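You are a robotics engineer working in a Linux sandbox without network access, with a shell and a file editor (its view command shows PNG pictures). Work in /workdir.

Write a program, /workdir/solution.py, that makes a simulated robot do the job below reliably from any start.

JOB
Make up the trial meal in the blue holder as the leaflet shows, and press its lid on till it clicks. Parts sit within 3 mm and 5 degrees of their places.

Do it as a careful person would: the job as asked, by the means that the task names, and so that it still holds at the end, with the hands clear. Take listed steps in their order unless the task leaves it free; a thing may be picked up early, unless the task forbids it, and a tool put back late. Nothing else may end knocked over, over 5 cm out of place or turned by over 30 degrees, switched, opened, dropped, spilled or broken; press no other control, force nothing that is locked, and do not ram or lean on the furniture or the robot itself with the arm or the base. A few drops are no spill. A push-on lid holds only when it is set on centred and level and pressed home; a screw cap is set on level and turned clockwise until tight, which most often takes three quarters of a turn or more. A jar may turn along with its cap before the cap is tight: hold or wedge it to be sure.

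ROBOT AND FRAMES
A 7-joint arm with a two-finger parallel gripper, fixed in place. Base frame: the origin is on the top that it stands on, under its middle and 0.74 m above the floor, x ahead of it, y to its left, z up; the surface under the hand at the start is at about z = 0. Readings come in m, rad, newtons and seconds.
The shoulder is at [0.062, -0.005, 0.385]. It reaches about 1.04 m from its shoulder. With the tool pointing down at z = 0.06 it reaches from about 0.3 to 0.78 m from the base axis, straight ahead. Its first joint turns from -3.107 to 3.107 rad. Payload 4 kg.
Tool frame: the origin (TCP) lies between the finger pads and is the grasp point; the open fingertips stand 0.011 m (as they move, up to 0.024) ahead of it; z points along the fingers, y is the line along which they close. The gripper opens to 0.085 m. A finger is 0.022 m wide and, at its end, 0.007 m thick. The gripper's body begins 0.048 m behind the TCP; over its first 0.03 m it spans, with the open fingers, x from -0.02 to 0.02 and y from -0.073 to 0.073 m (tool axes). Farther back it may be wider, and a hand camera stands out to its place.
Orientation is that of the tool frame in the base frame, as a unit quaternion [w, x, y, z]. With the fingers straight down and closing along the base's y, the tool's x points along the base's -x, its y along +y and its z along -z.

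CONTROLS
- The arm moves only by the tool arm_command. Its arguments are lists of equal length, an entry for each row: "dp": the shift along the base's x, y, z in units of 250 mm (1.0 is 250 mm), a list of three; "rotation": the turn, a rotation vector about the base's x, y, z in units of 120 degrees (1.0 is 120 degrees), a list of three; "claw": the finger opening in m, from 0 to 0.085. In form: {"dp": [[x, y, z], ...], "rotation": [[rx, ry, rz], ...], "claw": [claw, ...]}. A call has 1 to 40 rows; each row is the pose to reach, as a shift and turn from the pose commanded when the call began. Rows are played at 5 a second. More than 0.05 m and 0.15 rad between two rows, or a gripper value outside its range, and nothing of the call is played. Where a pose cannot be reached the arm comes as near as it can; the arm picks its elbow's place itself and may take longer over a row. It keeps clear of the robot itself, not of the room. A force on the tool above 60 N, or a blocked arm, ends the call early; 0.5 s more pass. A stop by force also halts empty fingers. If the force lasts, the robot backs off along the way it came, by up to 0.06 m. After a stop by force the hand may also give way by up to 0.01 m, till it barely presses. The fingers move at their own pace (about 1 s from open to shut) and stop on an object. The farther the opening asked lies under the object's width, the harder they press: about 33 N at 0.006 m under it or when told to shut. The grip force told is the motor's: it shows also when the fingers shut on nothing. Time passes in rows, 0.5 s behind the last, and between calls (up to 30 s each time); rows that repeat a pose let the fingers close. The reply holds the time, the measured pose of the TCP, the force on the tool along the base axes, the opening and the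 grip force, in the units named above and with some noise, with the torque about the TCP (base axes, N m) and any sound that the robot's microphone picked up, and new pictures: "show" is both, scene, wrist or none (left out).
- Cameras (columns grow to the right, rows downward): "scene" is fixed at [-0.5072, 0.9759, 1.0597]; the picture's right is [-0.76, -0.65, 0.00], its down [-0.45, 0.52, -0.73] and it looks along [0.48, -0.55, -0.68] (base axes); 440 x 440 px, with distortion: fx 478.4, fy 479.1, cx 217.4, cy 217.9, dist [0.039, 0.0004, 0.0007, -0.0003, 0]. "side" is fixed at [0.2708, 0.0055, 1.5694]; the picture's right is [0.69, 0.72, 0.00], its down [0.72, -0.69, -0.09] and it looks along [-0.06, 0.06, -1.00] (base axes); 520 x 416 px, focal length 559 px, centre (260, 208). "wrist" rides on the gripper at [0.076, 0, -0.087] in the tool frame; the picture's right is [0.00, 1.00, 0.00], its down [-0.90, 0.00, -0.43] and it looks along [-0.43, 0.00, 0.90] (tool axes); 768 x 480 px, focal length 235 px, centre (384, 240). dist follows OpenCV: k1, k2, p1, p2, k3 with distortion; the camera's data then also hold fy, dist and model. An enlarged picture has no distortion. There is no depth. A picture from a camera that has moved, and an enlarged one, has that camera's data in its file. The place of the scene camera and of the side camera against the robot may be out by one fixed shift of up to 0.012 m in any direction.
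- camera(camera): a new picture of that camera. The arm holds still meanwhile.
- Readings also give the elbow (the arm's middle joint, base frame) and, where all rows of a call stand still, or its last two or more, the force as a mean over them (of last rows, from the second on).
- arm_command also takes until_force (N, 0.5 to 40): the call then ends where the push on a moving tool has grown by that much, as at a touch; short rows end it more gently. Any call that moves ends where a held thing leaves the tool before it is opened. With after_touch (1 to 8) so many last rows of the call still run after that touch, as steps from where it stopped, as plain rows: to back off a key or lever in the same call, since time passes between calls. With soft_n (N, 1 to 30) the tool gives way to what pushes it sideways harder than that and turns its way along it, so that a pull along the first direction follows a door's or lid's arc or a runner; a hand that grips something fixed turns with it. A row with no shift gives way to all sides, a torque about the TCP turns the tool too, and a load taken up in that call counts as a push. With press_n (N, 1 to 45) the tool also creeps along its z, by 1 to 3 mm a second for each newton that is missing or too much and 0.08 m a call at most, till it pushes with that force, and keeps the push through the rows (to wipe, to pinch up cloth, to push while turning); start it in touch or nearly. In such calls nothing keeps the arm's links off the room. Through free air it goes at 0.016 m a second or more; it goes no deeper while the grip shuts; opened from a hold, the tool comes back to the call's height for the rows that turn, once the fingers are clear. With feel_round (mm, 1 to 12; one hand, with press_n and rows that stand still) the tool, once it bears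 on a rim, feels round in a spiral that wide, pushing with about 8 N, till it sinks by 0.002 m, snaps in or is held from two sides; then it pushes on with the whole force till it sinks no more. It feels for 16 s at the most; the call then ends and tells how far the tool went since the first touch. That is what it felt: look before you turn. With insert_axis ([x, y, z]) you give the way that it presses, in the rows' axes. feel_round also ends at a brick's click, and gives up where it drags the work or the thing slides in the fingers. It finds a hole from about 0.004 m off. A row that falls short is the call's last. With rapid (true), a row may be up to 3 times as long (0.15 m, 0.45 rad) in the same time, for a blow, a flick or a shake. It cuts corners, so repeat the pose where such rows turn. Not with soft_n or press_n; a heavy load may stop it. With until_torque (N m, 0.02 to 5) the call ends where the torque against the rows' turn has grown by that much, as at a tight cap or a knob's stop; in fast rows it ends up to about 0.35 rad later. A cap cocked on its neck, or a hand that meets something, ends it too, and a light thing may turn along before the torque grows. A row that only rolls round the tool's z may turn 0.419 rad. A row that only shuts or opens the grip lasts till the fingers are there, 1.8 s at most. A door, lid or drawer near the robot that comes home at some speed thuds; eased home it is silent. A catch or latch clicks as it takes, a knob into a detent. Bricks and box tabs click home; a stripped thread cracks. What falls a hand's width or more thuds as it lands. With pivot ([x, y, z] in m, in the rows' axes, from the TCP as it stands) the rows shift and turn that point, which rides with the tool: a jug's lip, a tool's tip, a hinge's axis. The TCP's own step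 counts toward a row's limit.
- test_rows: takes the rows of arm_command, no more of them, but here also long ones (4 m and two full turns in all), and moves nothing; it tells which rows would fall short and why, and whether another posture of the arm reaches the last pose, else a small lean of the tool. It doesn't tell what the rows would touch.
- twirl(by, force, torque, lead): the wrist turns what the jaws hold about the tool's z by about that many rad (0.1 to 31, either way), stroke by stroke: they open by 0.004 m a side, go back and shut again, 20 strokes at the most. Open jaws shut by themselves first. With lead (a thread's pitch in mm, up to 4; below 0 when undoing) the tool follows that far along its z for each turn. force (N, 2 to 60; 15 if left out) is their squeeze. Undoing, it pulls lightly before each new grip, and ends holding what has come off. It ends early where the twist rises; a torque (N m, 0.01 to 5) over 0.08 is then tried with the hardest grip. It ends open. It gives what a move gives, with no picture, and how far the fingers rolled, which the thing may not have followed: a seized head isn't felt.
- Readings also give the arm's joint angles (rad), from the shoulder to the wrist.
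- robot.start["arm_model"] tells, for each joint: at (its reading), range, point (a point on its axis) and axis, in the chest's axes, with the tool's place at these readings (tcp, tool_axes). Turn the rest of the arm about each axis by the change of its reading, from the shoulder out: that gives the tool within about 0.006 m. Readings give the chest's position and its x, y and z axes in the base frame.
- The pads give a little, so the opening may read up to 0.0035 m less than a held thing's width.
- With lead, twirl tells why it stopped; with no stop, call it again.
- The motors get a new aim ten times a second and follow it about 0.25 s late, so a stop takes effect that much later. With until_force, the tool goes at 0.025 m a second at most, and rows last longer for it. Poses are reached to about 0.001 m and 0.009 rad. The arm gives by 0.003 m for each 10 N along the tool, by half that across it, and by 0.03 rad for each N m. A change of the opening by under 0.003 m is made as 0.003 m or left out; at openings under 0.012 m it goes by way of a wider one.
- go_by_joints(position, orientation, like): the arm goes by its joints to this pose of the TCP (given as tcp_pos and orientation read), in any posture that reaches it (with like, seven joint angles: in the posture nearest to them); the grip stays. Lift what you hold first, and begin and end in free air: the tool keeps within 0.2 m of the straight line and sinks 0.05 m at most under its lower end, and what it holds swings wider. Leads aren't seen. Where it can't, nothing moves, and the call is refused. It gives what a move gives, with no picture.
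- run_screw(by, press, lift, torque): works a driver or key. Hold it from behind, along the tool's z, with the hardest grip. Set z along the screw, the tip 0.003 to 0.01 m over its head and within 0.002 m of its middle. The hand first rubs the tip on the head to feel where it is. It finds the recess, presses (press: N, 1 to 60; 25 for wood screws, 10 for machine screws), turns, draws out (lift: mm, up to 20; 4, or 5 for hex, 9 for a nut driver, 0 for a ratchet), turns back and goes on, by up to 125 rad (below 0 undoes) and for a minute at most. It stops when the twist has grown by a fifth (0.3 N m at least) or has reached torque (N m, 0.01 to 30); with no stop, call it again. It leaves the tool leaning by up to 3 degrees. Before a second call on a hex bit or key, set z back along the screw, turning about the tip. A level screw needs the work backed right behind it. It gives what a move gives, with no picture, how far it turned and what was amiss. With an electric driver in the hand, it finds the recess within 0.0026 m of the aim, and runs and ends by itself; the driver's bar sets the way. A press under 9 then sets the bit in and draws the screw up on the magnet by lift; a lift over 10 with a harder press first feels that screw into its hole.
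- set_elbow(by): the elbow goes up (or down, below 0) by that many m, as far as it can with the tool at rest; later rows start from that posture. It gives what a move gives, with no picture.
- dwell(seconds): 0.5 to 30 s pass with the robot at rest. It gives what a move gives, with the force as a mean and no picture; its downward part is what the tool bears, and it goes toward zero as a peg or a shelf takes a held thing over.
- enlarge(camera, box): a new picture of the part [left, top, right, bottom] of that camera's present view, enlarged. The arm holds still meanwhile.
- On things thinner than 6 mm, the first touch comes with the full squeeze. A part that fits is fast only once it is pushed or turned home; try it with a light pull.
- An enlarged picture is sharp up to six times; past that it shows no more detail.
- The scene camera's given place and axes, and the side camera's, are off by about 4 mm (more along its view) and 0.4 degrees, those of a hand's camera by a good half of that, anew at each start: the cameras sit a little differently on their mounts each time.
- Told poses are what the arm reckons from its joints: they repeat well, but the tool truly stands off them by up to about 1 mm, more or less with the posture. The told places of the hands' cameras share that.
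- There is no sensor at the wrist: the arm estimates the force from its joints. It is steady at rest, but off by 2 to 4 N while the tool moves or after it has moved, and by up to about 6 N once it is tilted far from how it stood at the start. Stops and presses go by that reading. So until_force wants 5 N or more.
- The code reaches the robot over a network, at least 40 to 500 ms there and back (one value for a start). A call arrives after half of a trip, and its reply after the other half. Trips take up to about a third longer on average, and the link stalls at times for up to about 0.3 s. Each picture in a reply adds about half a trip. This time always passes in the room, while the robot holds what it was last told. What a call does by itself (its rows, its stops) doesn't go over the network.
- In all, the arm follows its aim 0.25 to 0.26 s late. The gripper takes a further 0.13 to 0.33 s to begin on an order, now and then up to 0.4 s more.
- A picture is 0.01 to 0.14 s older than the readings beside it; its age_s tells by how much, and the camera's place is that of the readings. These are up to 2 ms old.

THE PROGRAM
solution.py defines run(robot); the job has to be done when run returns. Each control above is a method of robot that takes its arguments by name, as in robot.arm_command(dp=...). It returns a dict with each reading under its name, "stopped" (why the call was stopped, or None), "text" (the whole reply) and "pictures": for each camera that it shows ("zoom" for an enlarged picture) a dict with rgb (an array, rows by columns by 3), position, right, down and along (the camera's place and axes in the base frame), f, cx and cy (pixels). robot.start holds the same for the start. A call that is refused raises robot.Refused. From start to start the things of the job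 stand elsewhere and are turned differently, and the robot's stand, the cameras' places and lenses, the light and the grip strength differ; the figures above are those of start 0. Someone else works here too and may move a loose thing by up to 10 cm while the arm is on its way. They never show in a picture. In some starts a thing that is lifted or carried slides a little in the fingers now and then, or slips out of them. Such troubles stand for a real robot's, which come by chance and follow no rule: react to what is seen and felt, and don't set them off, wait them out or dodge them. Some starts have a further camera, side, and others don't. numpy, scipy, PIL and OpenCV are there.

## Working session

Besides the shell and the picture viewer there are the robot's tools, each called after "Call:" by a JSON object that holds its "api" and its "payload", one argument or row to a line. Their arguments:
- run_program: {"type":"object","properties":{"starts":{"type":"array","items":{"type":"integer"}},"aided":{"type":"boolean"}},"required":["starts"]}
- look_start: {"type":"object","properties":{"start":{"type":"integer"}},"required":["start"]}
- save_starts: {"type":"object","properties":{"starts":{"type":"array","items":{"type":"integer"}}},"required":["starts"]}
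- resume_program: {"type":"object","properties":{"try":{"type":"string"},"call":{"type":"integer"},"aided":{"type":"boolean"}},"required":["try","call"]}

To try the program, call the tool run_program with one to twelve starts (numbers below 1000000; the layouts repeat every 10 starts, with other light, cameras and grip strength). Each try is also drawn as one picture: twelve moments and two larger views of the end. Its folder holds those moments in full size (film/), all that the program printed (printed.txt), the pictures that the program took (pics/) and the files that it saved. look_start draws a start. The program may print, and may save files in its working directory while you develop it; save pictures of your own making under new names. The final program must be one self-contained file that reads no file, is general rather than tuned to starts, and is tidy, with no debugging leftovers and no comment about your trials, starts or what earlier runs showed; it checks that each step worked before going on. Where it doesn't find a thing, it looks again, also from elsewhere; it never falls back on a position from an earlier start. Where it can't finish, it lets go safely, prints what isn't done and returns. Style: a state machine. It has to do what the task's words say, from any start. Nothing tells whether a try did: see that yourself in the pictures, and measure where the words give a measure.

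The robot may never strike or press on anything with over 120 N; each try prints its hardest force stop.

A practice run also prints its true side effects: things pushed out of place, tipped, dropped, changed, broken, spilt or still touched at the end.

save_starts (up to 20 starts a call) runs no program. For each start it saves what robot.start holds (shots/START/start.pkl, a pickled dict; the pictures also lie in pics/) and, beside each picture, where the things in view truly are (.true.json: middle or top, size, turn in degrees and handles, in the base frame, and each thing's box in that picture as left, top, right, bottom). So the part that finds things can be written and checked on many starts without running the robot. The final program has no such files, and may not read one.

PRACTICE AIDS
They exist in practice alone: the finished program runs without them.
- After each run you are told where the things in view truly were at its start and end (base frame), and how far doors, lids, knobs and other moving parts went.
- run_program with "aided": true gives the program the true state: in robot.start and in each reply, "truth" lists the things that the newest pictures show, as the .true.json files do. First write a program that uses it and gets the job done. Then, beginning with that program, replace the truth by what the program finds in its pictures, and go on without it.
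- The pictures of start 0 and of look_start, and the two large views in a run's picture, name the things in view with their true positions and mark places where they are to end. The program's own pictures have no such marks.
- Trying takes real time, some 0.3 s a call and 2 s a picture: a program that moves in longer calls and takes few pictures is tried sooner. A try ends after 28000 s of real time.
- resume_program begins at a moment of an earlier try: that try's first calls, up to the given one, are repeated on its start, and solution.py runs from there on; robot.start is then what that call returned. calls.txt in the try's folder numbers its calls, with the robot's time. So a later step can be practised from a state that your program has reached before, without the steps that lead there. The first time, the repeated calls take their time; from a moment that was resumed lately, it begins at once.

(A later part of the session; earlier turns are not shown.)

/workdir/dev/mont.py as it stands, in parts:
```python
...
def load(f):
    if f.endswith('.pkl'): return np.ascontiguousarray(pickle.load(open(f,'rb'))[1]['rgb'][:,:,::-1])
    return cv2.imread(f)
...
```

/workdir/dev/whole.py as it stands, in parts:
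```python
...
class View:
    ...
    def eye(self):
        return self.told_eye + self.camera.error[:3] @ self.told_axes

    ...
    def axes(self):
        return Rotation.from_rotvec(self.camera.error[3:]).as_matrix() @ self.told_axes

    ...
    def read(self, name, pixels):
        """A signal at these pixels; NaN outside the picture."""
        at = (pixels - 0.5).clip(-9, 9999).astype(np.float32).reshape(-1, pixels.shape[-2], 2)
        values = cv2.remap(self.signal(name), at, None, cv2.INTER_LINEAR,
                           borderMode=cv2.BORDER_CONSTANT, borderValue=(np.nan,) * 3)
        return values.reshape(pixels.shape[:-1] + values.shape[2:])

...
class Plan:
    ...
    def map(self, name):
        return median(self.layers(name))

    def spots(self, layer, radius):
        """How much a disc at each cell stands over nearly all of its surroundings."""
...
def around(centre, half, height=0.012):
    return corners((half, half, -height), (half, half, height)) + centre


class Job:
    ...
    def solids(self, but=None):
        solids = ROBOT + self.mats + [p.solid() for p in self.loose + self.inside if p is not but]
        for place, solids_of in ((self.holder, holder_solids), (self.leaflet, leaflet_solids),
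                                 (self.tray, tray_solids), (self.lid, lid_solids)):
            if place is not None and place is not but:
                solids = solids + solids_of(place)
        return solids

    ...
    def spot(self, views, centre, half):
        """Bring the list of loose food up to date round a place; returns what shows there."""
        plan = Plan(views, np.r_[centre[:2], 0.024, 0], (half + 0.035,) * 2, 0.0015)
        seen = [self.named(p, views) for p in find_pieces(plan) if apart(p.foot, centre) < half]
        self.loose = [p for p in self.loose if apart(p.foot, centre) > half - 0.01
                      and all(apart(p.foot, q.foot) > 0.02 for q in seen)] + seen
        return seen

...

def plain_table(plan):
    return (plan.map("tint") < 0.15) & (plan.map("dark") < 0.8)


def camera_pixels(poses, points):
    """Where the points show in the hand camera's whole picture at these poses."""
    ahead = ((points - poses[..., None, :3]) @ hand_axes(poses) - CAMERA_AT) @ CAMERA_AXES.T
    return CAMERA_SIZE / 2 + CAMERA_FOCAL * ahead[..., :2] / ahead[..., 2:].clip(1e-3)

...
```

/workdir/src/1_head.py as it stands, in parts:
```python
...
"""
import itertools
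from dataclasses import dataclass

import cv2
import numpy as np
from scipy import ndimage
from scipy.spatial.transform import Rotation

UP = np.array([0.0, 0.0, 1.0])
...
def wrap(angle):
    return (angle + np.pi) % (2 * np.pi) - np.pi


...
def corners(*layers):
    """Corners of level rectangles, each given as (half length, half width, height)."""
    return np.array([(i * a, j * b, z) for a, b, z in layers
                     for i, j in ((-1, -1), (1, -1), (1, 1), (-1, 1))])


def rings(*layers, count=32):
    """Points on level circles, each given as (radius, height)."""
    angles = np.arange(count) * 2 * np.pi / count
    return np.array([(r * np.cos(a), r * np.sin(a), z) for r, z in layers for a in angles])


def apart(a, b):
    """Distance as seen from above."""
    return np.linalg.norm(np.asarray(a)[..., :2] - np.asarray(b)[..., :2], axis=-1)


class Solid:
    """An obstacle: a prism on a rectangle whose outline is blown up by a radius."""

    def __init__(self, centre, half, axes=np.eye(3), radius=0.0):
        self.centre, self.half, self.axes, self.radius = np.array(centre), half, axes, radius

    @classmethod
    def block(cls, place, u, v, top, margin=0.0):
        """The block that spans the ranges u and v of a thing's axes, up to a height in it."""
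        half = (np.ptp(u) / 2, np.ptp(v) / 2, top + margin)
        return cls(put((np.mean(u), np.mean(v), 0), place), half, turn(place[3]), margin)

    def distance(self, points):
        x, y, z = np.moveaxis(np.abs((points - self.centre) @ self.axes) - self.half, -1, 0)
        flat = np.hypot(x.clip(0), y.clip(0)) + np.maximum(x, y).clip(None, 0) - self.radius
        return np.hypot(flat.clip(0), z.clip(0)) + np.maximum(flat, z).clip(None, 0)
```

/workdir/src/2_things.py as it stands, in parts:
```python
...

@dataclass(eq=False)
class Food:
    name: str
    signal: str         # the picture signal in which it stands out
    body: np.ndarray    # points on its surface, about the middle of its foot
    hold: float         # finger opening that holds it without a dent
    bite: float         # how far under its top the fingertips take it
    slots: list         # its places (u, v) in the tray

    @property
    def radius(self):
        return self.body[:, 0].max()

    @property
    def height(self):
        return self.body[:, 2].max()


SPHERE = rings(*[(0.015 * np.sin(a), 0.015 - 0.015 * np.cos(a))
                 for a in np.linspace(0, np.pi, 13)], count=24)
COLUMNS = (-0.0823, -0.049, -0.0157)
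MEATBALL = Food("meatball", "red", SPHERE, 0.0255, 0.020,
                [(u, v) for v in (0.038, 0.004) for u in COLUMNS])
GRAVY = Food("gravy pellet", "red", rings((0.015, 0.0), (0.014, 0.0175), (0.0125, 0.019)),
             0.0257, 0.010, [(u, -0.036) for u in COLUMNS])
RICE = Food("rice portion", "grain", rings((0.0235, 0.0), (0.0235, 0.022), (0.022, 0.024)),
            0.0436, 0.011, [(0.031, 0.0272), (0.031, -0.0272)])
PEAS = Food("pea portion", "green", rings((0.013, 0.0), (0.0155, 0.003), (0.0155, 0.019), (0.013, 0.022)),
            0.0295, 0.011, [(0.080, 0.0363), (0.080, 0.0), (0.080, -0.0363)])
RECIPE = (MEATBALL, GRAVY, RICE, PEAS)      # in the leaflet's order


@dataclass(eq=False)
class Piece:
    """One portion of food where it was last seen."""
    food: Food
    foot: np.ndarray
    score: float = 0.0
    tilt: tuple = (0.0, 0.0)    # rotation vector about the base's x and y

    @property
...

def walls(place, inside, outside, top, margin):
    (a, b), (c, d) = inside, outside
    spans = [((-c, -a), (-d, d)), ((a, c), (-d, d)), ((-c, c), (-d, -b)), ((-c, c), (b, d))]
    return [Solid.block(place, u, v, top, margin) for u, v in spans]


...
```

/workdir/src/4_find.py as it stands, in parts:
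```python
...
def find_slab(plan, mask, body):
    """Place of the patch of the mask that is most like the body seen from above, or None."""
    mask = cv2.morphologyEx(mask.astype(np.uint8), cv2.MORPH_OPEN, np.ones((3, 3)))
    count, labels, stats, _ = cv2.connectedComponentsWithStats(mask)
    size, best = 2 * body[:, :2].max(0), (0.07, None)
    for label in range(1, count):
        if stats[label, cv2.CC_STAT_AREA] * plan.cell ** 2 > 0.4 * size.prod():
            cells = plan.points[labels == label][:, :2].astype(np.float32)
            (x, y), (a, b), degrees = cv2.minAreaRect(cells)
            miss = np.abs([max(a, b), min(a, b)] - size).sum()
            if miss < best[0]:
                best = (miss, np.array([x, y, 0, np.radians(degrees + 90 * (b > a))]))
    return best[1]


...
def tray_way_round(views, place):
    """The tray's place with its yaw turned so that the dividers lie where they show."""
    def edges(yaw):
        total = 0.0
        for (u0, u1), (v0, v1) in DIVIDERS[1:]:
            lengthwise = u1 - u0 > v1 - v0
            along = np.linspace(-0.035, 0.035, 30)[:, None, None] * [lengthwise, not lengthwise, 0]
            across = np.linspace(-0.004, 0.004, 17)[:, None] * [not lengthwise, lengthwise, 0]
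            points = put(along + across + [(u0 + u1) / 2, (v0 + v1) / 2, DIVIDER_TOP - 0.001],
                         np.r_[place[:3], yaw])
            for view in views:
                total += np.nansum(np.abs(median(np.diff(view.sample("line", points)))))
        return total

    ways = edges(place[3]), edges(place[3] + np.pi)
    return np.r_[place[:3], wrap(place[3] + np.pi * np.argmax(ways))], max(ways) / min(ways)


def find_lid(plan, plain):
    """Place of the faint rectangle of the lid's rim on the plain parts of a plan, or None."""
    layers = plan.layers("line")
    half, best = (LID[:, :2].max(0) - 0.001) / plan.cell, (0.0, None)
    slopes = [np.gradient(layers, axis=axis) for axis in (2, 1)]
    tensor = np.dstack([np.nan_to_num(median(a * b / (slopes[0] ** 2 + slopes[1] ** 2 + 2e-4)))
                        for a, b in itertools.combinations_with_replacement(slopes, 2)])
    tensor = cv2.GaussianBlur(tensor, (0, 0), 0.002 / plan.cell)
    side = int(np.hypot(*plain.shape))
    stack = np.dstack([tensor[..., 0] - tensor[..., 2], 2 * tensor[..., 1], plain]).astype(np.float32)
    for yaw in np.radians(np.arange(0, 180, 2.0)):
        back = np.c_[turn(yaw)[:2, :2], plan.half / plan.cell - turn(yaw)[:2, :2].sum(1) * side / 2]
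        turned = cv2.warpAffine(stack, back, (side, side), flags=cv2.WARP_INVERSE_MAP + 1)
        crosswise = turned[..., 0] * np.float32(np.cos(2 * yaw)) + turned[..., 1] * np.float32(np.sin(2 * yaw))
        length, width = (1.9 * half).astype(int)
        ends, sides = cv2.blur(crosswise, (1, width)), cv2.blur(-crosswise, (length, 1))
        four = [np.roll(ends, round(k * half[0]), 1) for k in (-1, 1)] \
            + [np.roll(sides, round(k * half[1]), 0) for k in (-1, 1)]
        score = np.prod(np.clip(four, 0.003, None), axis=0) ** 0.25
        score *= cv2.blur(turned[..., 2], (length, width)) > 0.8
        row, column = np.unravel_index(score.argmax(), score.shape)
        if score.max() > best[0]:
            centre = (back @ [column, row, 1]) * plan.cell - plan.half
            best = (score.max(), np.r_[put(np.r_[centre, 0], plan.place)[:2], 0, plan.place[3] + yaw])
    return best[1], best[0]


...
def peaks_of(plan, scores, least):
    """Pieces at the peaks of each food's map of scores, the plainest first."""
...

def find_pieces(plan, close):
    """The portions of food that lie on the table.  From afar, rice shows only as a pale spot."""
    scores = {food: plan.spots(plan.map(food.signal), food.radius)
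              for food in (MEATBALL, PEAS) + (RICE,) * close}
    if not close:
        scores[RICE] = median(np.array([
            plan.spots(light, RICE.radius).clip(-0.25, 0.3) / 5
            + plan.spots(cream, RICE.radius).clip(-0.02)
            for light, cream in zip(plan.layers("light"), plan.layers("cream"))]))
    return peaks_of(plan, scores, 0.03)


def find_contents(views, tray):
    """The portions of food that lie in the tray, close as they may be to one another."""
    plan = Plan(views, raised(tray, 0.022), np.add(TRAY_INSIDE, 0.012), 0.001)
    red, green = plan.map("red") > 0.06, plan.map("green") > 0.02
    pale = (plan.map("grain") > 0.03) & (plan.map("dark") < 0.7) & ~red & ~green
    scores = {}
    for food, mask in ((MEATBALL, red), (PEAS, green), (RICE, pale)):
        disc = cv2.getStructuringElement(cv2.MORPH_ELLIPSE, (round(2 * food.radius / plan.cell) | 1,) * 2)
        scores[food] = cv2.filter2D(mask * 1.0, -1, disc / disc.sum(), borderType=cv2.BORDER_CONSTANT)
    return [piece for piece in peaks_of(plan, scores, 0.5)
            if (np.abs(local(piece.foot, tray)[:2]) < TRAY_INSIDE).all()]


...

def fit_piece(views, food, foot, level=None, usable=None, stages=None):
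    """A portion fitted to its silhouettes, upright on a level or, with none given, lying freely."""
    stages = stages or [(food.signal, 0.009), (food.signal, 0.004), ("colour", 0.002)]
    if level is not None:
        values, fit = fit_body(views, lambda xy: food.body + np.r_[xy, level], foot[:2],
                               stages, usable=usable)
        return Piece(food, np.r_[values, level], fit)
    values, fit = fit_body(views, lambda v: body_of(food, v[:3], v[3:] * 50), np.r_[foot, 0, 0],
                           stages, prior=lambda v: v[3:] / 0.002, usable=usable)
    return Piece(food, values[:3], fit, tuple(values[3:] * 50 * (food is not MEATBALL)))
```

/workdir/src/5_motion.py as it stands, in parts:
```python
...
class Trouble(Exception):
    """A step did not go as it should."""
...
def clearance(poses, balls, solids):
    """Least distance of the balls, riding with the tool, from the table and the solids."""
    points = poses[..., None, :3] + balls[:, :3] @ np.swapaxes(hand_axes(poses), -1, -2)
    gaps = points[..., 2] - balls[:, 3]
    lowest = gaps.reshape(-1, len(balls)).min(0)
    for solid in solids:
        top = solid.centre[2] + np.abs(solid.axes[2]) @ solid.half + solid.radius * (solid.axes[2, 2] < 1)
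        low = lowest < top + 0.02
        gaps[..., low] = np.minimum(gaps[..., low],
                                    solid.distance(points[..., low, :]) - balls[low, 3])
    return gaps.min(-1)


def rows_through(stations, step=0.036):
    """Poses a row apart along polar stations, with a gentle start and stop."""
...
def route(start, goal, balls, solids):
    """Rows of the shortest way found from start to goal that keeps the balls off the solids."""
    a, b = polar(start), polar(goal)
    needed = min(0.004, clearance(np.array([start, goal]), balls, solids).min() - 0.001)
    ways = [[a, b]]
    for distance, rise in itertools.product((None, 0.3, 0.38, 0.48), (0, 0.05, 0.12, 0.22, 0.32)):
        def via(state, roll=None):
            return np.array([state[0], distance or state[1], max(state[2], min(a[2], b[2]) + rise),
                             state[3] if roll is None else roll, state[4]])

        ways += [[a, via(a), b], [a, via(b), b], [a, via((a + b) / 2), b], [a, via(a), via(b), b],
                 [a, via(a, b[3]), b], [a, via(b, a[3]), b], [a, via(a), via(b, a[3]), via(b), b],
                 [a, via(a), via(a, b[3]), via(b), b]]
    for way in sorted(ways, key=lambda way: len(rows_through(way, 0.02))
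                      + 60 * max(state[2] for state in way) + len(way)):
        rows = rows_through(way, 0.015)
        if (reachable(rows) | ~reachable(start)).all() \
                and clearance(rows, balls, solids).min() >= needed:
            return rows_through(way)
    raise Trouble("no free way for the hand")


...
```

```bash
cd /workdir; python3 dev/t6.py runs/014_start3? runs/015_start3? 2>&1 | grep meat | cut -c1-150; python3 - <<'E'
import json,glob
T=json.load(open(glob.glob('/workdir/shots/0/pics/*side.true.json')[0]))['things']
for t in T[:30]: print({k:v for k,v in t.items() if k!='box'})
E
grep -h -B0 "w 0.0 " runs/01[45]*/log.txt | awk '{print $9,$10}' | head -12
```

```text
meat [-82.  38.] hd   135 ln   0 w 30.0 g 12.4 drop  26 slot [1.1 0. ] held [-0.7  1. ] tilt   1 land [-0.7  0. ] z 0.027 tilt 0 
meat [-49.  38.] hd   135 ln   0 w 29.6 g 12.1 drop  28 slot [0.9 0.1] held [-1.  1.] tilt   0 land [-1.  1.] z 0.027 tilt 0 
meat [-16.  38.] hd   135 ln   0 w 30.4 g 16.2 drop  26 slot [1. 0.] held [-0.3  1. ] tilt   0 land [-1.3  1. ] z 0.027 tilt 0 
meat [-82.   4.] hd  -180 ln   0 w 29.6 g 13.0 drop  23 slot [ 1. -0.] held [-1.7  0. ] tilt   1 land [-1.7  0. ] z 0.028 tilt 8 
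meat [-49.   4.] hd   150 ln  -0 w 29.2 g 11.4 drop  23 slot [ 0.9 -0.3] held [0. 0.] tilt   0 land [0. 0.] z 0.027 tilt 0 
meat [-16.   4.] hd   135 ln   0 w 30.8 g 16.0 drop  23 slot [1. 0.] held [-1.3  2. ] tilt   1 land [-1.3  1. ] z 0.027 tilt 0 
meat [-82.  38.] hd   135 ln   0 w 30.5 g 20.9 drop  27 slot [0.  1.6] held [0.3 1.6] tilt   1 land [-1.1  0.2] z 0.027 tilt 0 
meat [-49.  38.] hd    90 ln   0 w 29.7 g 19.5 drop  24 slot [-0.2  1.2] held [0.2 2.3] tilt   1 land [1.6 0.9] z 0.027 tilt 0 
meat [-16.  38.] hd    90 ln   0 w 30.5 g 22.5 drop  24 slot [-0.1  1.2] held [0.1 0.2] tilt   0 land [-1.3  0.2] z 0.027 tilt 0 
meat [-82.   4.] hd   180 ln   0 w 30.5 g 20.3 drop  24 slot [-0.4  1.6] held [-1.1  1.7] tilt   1 land [-1.1  1.7] z 0.027 tilt 0 
meat [-49.   4.] hd  -150 ln  -6 w 28.3 g 13.8 drop  15 slot [-0.3  1.5] held [3.  2.4] tilt   0 land [4.5 2.4] z 0.027 tilt 0 
meat [-16.   4.] hd   135 ln   4 w 30.5 g 21.9 drop  22 slot [-0.4  1.2] held [-0.6  0.9] tilt   0 land [-0.6  0.9] z 0.027 tilt 3 
meat [-82.  38.] hd   135 ln   0 w 29.9 g 21.1 drop  28 slot [ 0.3 -1.1] held [-0.7  0. ] tilt   0 land [-0.7  0. ] z 0.027 tilt 0 
meat [-49.  38.] hd   135 ln  -0 w 30.3 g 22.0 drop  29 slot [ 0.4 -0.4] held [-1.  2.] tilt   1 land [0. 1.] z 0.027 tilt 0 
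meat [-16.  38.] hd   135 ln  -0 w 30.3 g 20.6 drop  27 slot [0.5 0.1] held [-0.3  1. ] tilt   0 land [-0.3  1. ] z 0.027 tilt 0 
meat [-82.   4.] hd  -180 ln   0 w 30.3 g 22.0 drop  24 slot [ 0.8 -0.7] held [-1.7  0. ] tilt   1 land [-0.7 -1. ] z 0.028 tilt 7 
meat [-49.   4.] hd   150 ln   0 w 29.9 g 20.5 drop  24 slot [ 0.6 -0.7] held [-2.  1.] tilt   0 land [-1.  1.] z 0.027 tilt 0 
meat [-16.   4.] hd    30 ln -18 w 27.2 g  8.2 drop  11 slot [0.8 0.2] held [-1.3 -1. ] tilt   0 land [-2.3 -2. ] z 0.027 tilt 0 
meat [-82.  38.] hd   135 ln  -0 w 30.8 g 10.1 drop  27 slot [-0.8 -0.4] held [-1.7  2. ] tilt   1 land [-0.7  1. ] z 0.027 tilt 0 
meat [-49.  38.] hd   135 ln  -0 w 30.4 g 10.0 drop  27 slot [-0.6 -0.2] held [-2.  1.] tilt   1 land [-3. -1.] z 0.027 tilt 0 
meat [-16.  38.] hd   135 ln   0 w 29.3 g  8.2 drop  27 slot [-0.5 -0.1] held [-1.3  1. ] tilt   0 land [-1.3  2. ] z 0.027 tilt 0 
meat [-82.   4.] hd  -180 ln   0 w 30.4 g  9.7 drop  24 slot [-0.5 -0.2] held [-1.7  0. ] tilt   0 land [-1.7  0. ] z 0.027 tilt 0 
meat [-49.   4.] hd  -180 ln  -6 w 27.2 g  4.6 drop  16 slot [-0.7 -0.1] held [2. 0.] tilt   1 land [5. 1.] z 0.027 tilt 0 
meat [-16.   4.] hd  -135 ln  -6 w 27.2 g  4.3 drop  15 slot [-0.5 -0.2] held [0.7 2. ] tilt   1 land [0.7 2. ] z 0.027 tilt 1 
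meat [-82.  38.] hd   135 ln   0 w 29.6 g 14.6 drop  27 slot [ 0.5 -0.6] held [-1.7  1. ] tilt   1 land [3.3 2. ] z 0.027 tilt 0 
meat [-49.  38.] hd   135 ln  12 w 30.8 g 19.5 drop  28 slot [ 0.4 -0.6] held [-2.  2.] tilt   1 land [-1.  1.] z 0.027 tilt 2 
meat [-16.  38.] hd    90 ln   4 w 30.4 g 19.4 drop  22 slot [ 0.4 -0.5] held [-0.3  3. ] tilt   0 land [-0.3  2. ] z 0.028 tilt 13 
meat [-82.   4.] hd   180 ln   0 w 30.4 g 18.9 drop  24 slot [ 0.7 -0.5] held [-0.7 -1. ] tilt   1 land [-0.7  4. ] z 0.027 tilt 0 
meat [-49.   4.] hd    30 ln  -6 w 30.4 g 20.0 drop  21 slot [ 0.6 -0.3] held [1. 1.] tilt   0 land [ 4. -1.] z 0.027 tilt 0 
meat [-16.   4.] hd   135 ln  12 w 29.2 g 15.0 drop  24 slot [ 0.9 -0.6] held [-0.3  1. ] tilt   0 land [0.7 5. ] z 0.027 tilt 0 
meat [-82.  38.] hd   150 ln   0 w 29.5 g 14.8 drop  27 slot [-1.3 -0.1] held [-3.3  0.9] tilt   0 land [-1.8 -1.9] z 0.027 tilt 0 
meat [-49.  38.] hd   120 ln  -6 w 30.0 g 15.6 drop  16 slot [-1.3 -0.1] held [-1.9  1.6] tilt 105 land [ -0.5 -12.5] z 0.027 tilt 45 
meat [-49.  38.] hd   120 ln  -6 w 29.5 g 15.5 drop  28 slot [-1.3  0.1] held [-1.2  0.9] tilt   1 land [-4.7  4.4] z 0.054 tilt 10 
meat [-49.  38.] hd   150 ln   0 w 30.0 g 15.9 drop  28 slot [-1.9 -0.8] held [-3.3  0.2] tilt   0 land [-14.6   3. ] z 0.05 tilt 45 
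meat [-82.  38.] hd   150 ln   0 w 30.4 g 17.5 drop  28 slot [ 0.3 -0.4] held [0.3 0.2] tilt   1 land [1.  2.3] z 0.027 tilt 1 
meat [-49.  38.] hd   135 ln   0 w 29.9 g 12.4 drop  26 slot [ 0.6 -0.3] held [-0.5  0.2] tilt   1 land [-1.2 -1.9] z 0.027 tilt 0 
meat [-16.  38.] hd   135 ln   0 w 30.4 g 14.5 drop  28 slot [ 0.5 -0.3] held [-0.6  0.9] tilt   0 land [-2.7 -1.2] z 0.027 tilt 0 
meat [-82.   4.] hd  -180 ln   0 w 30.4 g 17.4 drop  23 slot [ 0.5 -0.3] held [-0.4 -0.5] tilt   1 land [-0.4 -1.9] z 0.027 tilt 0 
meat [-49.   4.] hd   150 ln   0 w 30.7 g 18.0 drop  22 slot [ 0.4 -0.3] held [-0.5  0.2] tilt   1 land [-1.2 -0.5] z 0.027 tilt 0 
meat [-49.  38.] hd   105 ln -24 w 28.1 g 10.0 drop  -9 slot [ 0.4 -0.3] held [-1.2 -1.9] tilt   0 land [ 0.9 -1.2] z 0.057 tilt 0 stopped in row 4: t
meat [-82.  38.] hd   135 ln   0 w 30.4 g 24.7 drop  27 slot [-0.3  0.4] held [-1.1  1.6] tilt   1 land [0.3 3. ] z 0.027 tilt 0 
meat [-82.  38.] hd   135 ln   0 w 30.8 g 21.0 drop  26 slot [0.1 1.1] held [-0.7  0. ] tilt   1 land [-1.7 -1. ] z 0.027 tilt 0 
meat [-49.  38.] hd   135 ln   0 w 30.4 g 20.0 drop  28 slot [-0.7  0.6] held [-1.  1.] tilt   1 land [-2.  0.] z 0.027 tilt 0 
meat [-16.  38.] hd    90 ln   4 w 30.4 g 20.4 drop  23 slot [-0.7  0.7] held [-0.3  1. ] tilt   1 land [-14.3 -20. ] z 0.027 tilt 105 
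meat [-16.  38.] hd    90 ln   4 w 30.4 g 20.1 drop  24 slot [-0.2  1.1] held [-0.3  4. ] tilt   1 land [1.7 3. ] z 0.028 tilt 11 
meat [-82.   4.] hd   180 ln  -0 w 30.4 g 20.9 drop  24 slot [-0.4  1. ] held [-1.7  1. ] tilt   0 land [-0.7  1. ] z 0.027 tilt 0 
meat [-49.   4.] hd    30 ln -18 w 27.6 g 10.3 drop  17 slot [-1.4 -0.3] held [-2. -1.] tilt   1 land [-7. -4.] z 0.036 tilt 27 stopped in row 5: the 
meat [-82.  38.] hd   150 ln   0 w 29.9 g 15.5 drop  27 slot [0.3 0.7] held [-0.4  0.9] tilt   0 land [-0.4  0.9] z 0.027 tilt 0 
meat [-49.  38.] hd   135 ln   0 w 29.7 g 15.4 drop  27 slot [-0.2  0.7] held [-1.9  1.6] tilt   0 land [-0.5  1.6] z 0.027 tilt 0 
meat [-16.  38.] hd   135 ln   0 w 29.7 g 16.0 drop  27 slot [-0.1  0.7] held [-1.3  1.6] tilt   1 land [-3.4  0.9] z 0.027 tilt 0 
meat [-82.   4.] hd  -180 ln   0 w 29.7 g 16.1 drop  24 slot [-0.2  0.7] held [-1.1  0.2] tilt   0 land [-1.1  3.1] z 0.027 tilt 0 
meat [-49.   4.] hd   150 ln   0 w 30.4 g 19.4 drop  23 slot [0.  0.6] held [-1.9  1.7] tilt   1 land [-2.6  0.9] z 0.027 tilt 0 
meat [-16.   4.] hd  -120 ln -24 w 27.9 g  8.4 drop  13 slot [-0.2  0.7] held [0.1 1.7] tilt   1 land [0.9 2.4] z 0.027 tilt 0 
{'name': 'four-part tray', 'centre': [0.199, 0.423, 0.019], 'size': [0.214, 0.126, 0.038], 'yaw': 1.0, 'tilt': 0, 'foot_top_z': [0.0, 0.038]}
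{'name': 'frozen meatball', 'centre': [0.106, 0.678, 0.025], 'size': [0.031, 0.029, 0.03], 'yaw': 57.0, 'tilt': 0, 'foot_top_z': [0.01, 0.04]}
{'name': 'frozen meatball', 'centre': [0.127, 0.619, 0.025], 'size': [0.031, 0.029, 0.03], 'yaw': 115.0, 'tilt': 0, 'foot_top_z': [0.01, 0.04]}
{'name': 'frozen meatball', 'centre': [0.354, 0.442, 0.015], 'size': [0.031, 0.029, 0.03], 'yaw': -57.0, 'tilt': 0, 'foot_top_z': [0.0, 0.03]}
{'name': 'frozen meatball', 'centre': [0.418, 0.423, 0.015], 'size': [0.031, 0.029, 0.03], 'yaw': 11.0, 'tilt': 0, 'foot_top_z': [0.0, 0.03]}
{'name': 'frozen meatball', 'centre': [0.011, 0.453, 0.015], 'size': [0.031, 0.029, 0.03], 'yaw': 4.0, 'tilt': 0, 'foot_top_z': [0.0, 0.03]}
{'name': 'frozen meatball', 'centre': [0.508, 0.543, 0.015], 'size': [0.031, 0.029, 0.03], 'yaw': -48.0, 'tilt': 0, 'foot_top_z': [0.0, 0.03]}
{'name': 'gravy pellet', 'centre': [0.472, -0.136, 0.01], 'size': [0.03, 0.03, 0.019], 'yaw': -159.0, 'tilt': 0, 'foot_top_z': [0.0, 0.019]}
{'name': 'gravy pellet', 'centre': [0.43, -0.189, 0.01], 'size': [0.03, 0.03, 0.019], 'yaw': -180.0, 'tilt': 0, 'foot_top_z': [0.0, 0.019]}
{'name': 'gravy pellet', 'centre': [0.313, -0.138, 0.02], 'size': [0.03, 0.03, 0.019], 'yaw': 14.0, 'tilt': 0, 'foot_top_z': [0.01, 0.029]}
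{'name': 'rice portion', 'centre': [0.342, -0.268, 0.02], 'size': [0.047, 0.047, 0.024], 'yaw': -29.0, 'tilt': 23, 'foot_top_z': [-0.004, 0.043]}
{'name': 'rice portion', 'centre': [0.057, -0.2, 0.012], 'size': [0.047, 0.047, 0.024], 'yaw': -4.0, 'tilt': 0, 'foot_top_z': [0.0, 0.024]}
{'name': 'pea portion', 'centre': [0.174, -0.313, 0.011], 'size': [0.033, 0.032, 0.022], 'yaw': 148.0, 'tilt': 0, 'foot_top_z': [0.0, 0.022]}
{'name': 'pea portion', 'centre': [0.456, -0.242, 0.011], 'size': [0.033, 0.032, 0.022], 'yaw': -39.0, 'tilt': 0, 'foot_top_z': [0.0, 0.022]}
{'name': 'pea portion', 'centre': [0.222, -0.198, 0.021], 'size': [0.033, 0.032, 0.022], 'yaw': 122.0, 'tilt': 0, 'foot_top_z': [0.01, 0.032]}
{'name': 'clear lid', 'centre': [0.3, -0.02, 0.013], 'size': [0.221, 0.133, 0.025], 'yaw': 0.0, 'tilt': 0, 'foot_top_z': [0.0, 0.025]}
0.0 25.4
 
0.0 19.2
 
0.0 24.0
 
0.0 31.1
 
0.0 34.0
 
0.0 32.2
 
```

```bash
cd /workdir; python3 - <<'E'
import re
def sub(f,a,b):
    s=open(f).read(); assert s.count(a)==1,(f,a,s.count(a)); open(f,'w').write(s.replace(a,b))
sub('src/1_head.py','''import itertools
from dataclasses import dataclass
''','''import itertools
from collections import Counter
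from dataclasses import dataclass, replace
''')
sub('src/1_head.py','''from scipy.spatial.transform''','''from scipy.optimize import linear_sum_assignment
from scipy.spatial.transform''')
sub('src/1_head.py','''    """An obstacle: a prism on a rectangle whose outline is blown up by a radius."""

    def __init__(self, centre, half, axes=np.eye(3), radius=0.0):
        self.centre, self.half, self.axes, self.radius = np.array(centre), half, axes, radius
''','''    """An obstacle: a box, blown up sideways by a radius and then all round by a skin."""

    def __init__(self, centre, half, axes=np.eye(3), radius=0.0, skin=0.0):
        self.centre, self.half, self.axes = np.array(centre), half, axes
        self.radius, self.skin = radius, skin
        self.top = centre[2] + np.abs(axes[2]) @ half + skin + radius * (axes[2, 2] < 1)
''')
sub('src/1_head.py','''np.maximum(flat, z).clip(None, 0)
''','''np.maximum(flat, z).clip(None, 0) - self.skin
''')
sub('src/1_head.py','''def apart(a, b):''','''def around(centre, half):
    """Corners of a flat box round a point."""
    return corners((half, half, -0.012), (half, half, 0.012)) + centre


def apart(a, b):''')
sub('src/5_motion.py','''        top = solid.centre[2] + np.abs(solid.axes[2]) @ solid.half + solid.radius * (solid.axes[2, 2] < 1)
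        low = lowest < top + 0.02
''','''        low = lowest < solid.top + 0.02
''')
s=open('src/2_things.py').read()
a=s.index('@dataclass(eq=False)\nclass Food'); b=s.index('def walls')
s=s[:a]+'''@dataclass(eq=False)
class Food:
    name: str
    signal: str         # the picture signal in which it stands out
    body: np.ndarray    # points on its surface, about the middle of its foot
    width: float        # the opening at which the pads begin to press on it
    squeeze: float      # newtons that hold it without a dent
    bites: tuple        # how far under its top the fingertips may take it, the surest first
    bounce: float       # how much a fall speaks against a way to put it down, for each metre
    slots: list         # its places (u, v) in the tray, in an order that leaves the fingers room

    @property
    def radius(self):
        return self.body[:, 0].max()

    @property
    def height(self):
        return self.body[:, 2].max()


SPHERE = rings(*[(0.015 * np.sin(a), 0.015 - 0.015 * np.cos(a))
                 for a in np.linspace(0, np.pi, 13)], count=24)
PELLET = rings((0.015, 0.0), (0.014, 0.0175), (0.0125, 0.019))
DISC = rings((0.0235, 0.0), (0.0235, 0.022), (0.022, 0.024))
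LUMP = rings((0.013, 0.0), (0.0155, 0.003), (0.0155, 0.019), (0.013, 0.022))
COLUMNS = (-0.0823, -0.0157, -0.049)
MEATBALL = Food("meatball", "red", SPHERE, 0.030, 9.0, (0.020, 0.017, 0.014), 2000,
                [(u, v) for v in (0.004, 0.038) for u in COLUMNS])
GRAVY = Food("gravy pellet", "red", PELLET, 0.0283, 4.3, (0.010, 0.0085, 0.007), 900,
             [(u, -0.036) for u in COLUMNS])
RICE = Food("rice portion", "grain", DISC, 0.0453, 4.3, (0.011, 0.009, 0.007), 900,
            [(0.031, -0.0272), (0.031, 0.0272)])
PEAS = Food("pea portion", "green", LUMP, 0.0319, 4.3, (0.011, 0.0095, 0.008), 900,
            [(0.080, 0.0363), (0.080, -0.0363), (0.080, 0.0)])
RECIPE = (MEATBALL, GRAVY, RICE, PEAS)      # in the leaflet's order


@dataclass(eq=False)
class Piece:
    """One portion of food where it was last seen."""
    food: Food
    foot: np.ndarray
    score: float = 1.0          # how plainly it showed
    tilt: tuple = (0.0, 0.0)    # rotation vector about the base's x and y

    @property
    def middle(self):
        return self.foot + UP * self.food.height / 2

    def solid(self):
        radius, half = self.food.radius, self.food.height / 2
        if self.food is MEATBALL:
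            return Solid(self.foot, (0, 0, half), skin=radius + 0.0015)
        return Solid(self.middle, (0, 0, half), radius=radius, skin=0.0015)


'''+s[b:]
open('src/2_things.py','w').write(s)

s=open('src/4_find.py').read()
a=s.index('def find_pieces'); b=s.index('def find_contents')
s=s[:a]+'''def find_pieces(plan, close):
    """The portions of food that lie on the table.  From afar, rice shows only as a pale spot."""
    scores = {food: plan.spots(plan.map(food.signal), food.radius)
              for food in (MEATBALL, PEAS) + (RICE,) * close}
    pieces = peaks_of(plan, scores, 0.03)
    if not close:
        pale = peaks_of(plan, {RICE: plan.spots(plan.map("cream"), 0.9 * RICE.radius)}, 0.015)
        pieces += [hint for hint in pale if all(apart(hint.foot, p.foot) > 0.03 for p in pieces)]
    return pieces


'''+s[b:]
s=s.replace("peaks_of(plan, scores, 0.5)","peaks_of(plan, scores, 0.65)")
s=s.replace('''def find_lid(plan, plain):
    """Place of the faint rectangle of the lid's rim on the plain parts of a plan, or None."""
    layers = plan.layers("line")
''','''def plain_table(plan):
    return (plan.map("tint") < 0.15) & (plan.map("dark") < 0.8)


def find_lid(plan):
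    """Place of the faint rectangle of the lid's rim on the plain parts of a plan, or None."""
    layers, plain = plan.layers("line"), plain_table(plan)
''').replace("    return best[1], best[0]\n","    return best[1]\n")
s=s.replace('''    ways = edges(place[3]), edges(place[3] + np.pi)
    return np.r_[place[:3], wrap(place[3] + np.pi * np.argmax(ways))], max(ways) / min(ways)
''','''    return np.r_[place[:3], max(place[3], wrap(place[3] + np.pi), key=edges)]
''')
s=s.replace("def fit_piece(views, food, foot, level=None, usable=None, stages=None):","def fit_piece(views, food, foot, level=None, stages=None):")
s=s.replace('''foot[:2],
                               stages, usable=usable)''','foot[:2], stages)').replace("v[3:] / 0.002, usable=usable)","v[3:] / 0.002)")
s=s.replace('''    stages = stages or [(food.signal, 0.009), (food.signal, 0.004), ("colour", 0.002)]
''','''    stages = stages or stages_for(food)
''').replace('''def fit_piece(''','''def stages_for(food):
    return [(food.signal, 0.009), (food.signal, 0.004), ("colour", 0.002)]


def fit_piece(''')
open('src/4_find.py','w').write(s)

sub('src/5_motion.py','''            return rows_through(way)
    raise Trouble("no free way for the hand")
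''','''            return rows_through(way)
    return None
''')
sub('src/5_motion.py','''keeps the balls off the solids."""''','''keeps the balls off the solids."""''')
E
ls runs/015_start34/*seat_tray.png runs/015_start34/*lid*.png runs/01[345]*/*press_lid.png | head -30; sed -n 1,30p dev/mont.py
```

```text
runs/014_start30/p0316_press_lid.png
runs/014_start30/p0324_press_lid.png
runs/014_start30/p0330_press_lid.png
runs/014_start31/p0377_press_lid.png
runs/014_start31/p0380_press_lid.png
runs/014_start31/p0388_press_lid.png
runs/015_start34/p0041_seat_tray.png
runs/015_start34/p0044_seat_tray.png
import sys,cv2,numpy as np,pickle
def load(f):
    if f.endswith('.pkl'): return np.ascontiguousarray(pickle.load(open(f,'rb'))[1]['rgb'][:,:,::-1])
    return cv2.imread(f)
def mont(out,files,cols=2,gamma=1.0,scale=1.0):
    ims=[load(f) if isinstance(f,str) else f for f in files]
    if gamma!=1: ims=[(255*(i/255.)**gamma).astype(np.uint8) for i in ims]
    if scale!=1: ims=[cv2.resize(i,None,fx=scale,fy=scale,interpolation=cv2.INTER_AREA if scale<1 else cv2.INTER_CUBIC) for i in ims]
    H=max(i.shape[0] for i in ims);W=max(i.shape[1] for i in ims)
    rows=(len(ims)+cols-1)//cols
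    M=np.zeros((rows*H,cols*W,3),np.uint8)
    for k,i in enumerate(ims):
        i=i.copy()
        if isinstance(files[k],str): cv2.putText(i,files[k].split('/')[-1],(4,14),0,0.5,(0,0,255),1)
        M[k//cols*H:k//cols*H+i.shape[0],k%cols*W:k%cols*W+i.shape[1]]=i
    cv2.imwrite(out,M)
if __name__=='__main__':
    mont(sys.argv[1],sys.argv[5:],int(sys.argv[2]),float(sys.argv[3]),float(sys.argv[4]))ls: cannot access 'runs/015_start34/*lid*.png': No such file or directory
```

```bash
cd /workdir; python3 dev/mont.py v/a.png 2 0.8 0.7 runs/014_start30/p0316_press_lid.png runs/014_start30/p0324_press_lid.png runs/015_start34/p0041_seat_tray.png runs/015_start34/p0044_seat_tray.png; sed -n '/STATE fetch_lid/,$p' runs/014_start30/log.txt | cut -c1-260
```

```text
 486.2 STATE fetch_lid 
 490.7   #309 arm 16  [0.3594, 0.0559, 0.1832] w 0.0364 0.0 F [-2.2, 3.1, -0.1] q [0.8, 0.49, 0.83, 2.3, -0.67, 0.61, -1.02]   
 490.7   #310 PIC p0310_fetch_lid
 493.1   #311 arm 8  [0.298, 0.0251, 0.2228] w 0.0364 0.1 F [1.2, 1.3, -0.2] q [1.09, 0.31, 1.23, 2.44, -0.5, 0.65, -1.56]   
 493.1   #312 PIC p0312_fetch_lid
 498.2   #313 arm 20  [0.3035, -0.0202, 0.0939] w 0.0464 0.1 F [0.8, 2.1, 0.1] q [0.07, 0.68, 0.19, 2.39, -0.44, 0.25, 0.52]   
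 501.2   #314 arm 12 {'until_force': 7} [0.3032, -0.0202, 0.036] w 0.0464 0.1 F [0.8, 1.2, 1.0] q [-0.04, 0.87, 0.04, 2.38, -0.47, 0.04, 0.55]   
 502.9   #315 arm 3  [0.3031, -0.0202, 0.0363] w 0.022 28.0 F [0.1, 1.6, 0.7] q [-0.04, 0.87, 0.04, 2.38, -0.47, 0.04, 0.55]   
 502.9  cpu 0.3
 502.9 STATE press_lid 
 502.9   #316 PIC p0316_press_lid
 505.1   #317 arm 7  [0.3035, -0.0201, 0.0963] w 0.022 28.2 F [0.5, 0.8, -0.8] q [0.09, 0.67, 0.22, 2.39, -0.47, 0.26, 0.56]   
 509.0   #318 arm 16  [0.241, 0.2021, 0.0948] w 0.022 27.1 F [0.9, 1.7, -1.6] q [1.03, 0.68, 0.14, 2.34, -0.01, 0.25, 0.66]   
 509.8   #319 arm 1  [0.2411, 0.2019, 0.0949] w 0.022 28.2 F [0.9, 1.8, -1.7] q [1.03, 0.68, 0.14, 2.34, -0.01, 0.25, 0.66]   
 511.2   #320 arm 4  [0.241, 0.203, 0.0949] w 0.022 27.5 F [-1.1, 0.4, -0.3] q [1.05, 0.68, 0.15, 2.34, -0.01, 0.24, 0.65]   
 512.0   #321 arm 1  [0.241, 0.2031, 0.095] w 0.022 27.8 F [-1.1, 0.4, -0.3] q [1.05, 0.68, 0.15, 2.34, -0.01, 0.24, 0.65]   
 513.4   #322 arm 4  [0.2421, 0.2018, 0.0949] w 0.022 28.2 F [-0.1, 0.6, -0.1] q [1.03, 0.68, 0.14, 2.33, -0.01, 0.25, 0.66]   
 514.1   #323 arm 1  [0.242, 0.2017, 0.0948] w 0.022 27.7 F [-0.1, 0.6, -0.1] q [1.03, 0.68, 0.14, 2.33, -0.01, 0.25, 0.66]   
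 514.1   #324 PIC p0324_press_lid
 516.1   #325 arm 5 {'until_force': 6} [0.2416, 0.2026, 0.0764] w 0.022 27.8 F [-1.9, 1.8, 2.0] q [1.02, 0.74, 0.13, 2.33, -0.01, 0.19, 0.66] stopped in row 5: the force on the tool changed by as much as was asked; the commanded pose now lies on the row's line
 518.0   #326 arm 7 {'until_force': 20} [0.2412, 0.2026, 0.0751] w 0.022 27.9 F [-2.8, 1.2, 3.9] q [1.02, 0.74, 0.12, 2.33, -0.01, 0.19, 0.66] stopped in row 6: the force on the tool changed by as much as was asked; the commanded pose now lies on the row's lin
 519.2   #327 arm 3  [0.2419, 0.202, 0.0749] w 0.0448 0.0 F [0.2, 1.1, 0.2] q [1.03, 0.74, 0.13, 2.34, -0.01, 0.17, 0.65]   
 521.2   #328 arm 7  [0.2426, 0.202, 0.1418] w 0.0448 0.1 F [-3.0, 1.5, -0.6] q [1.05, 0.52, 0.16, 2.33, 0.02, 0.4, 0.64]   
 523.3   #329 arm 7  [0.2421, 0.1524, 0.2622] w 0.0448 0.0 F [-0.4, 2.2, -0.2] q [0.83, 0.06, 0.14, 2.35, -0.01, 0.73, 0.89]   
 523.3   #330 PIC p0330_press_lid
 523.3  cpu 0.3
```

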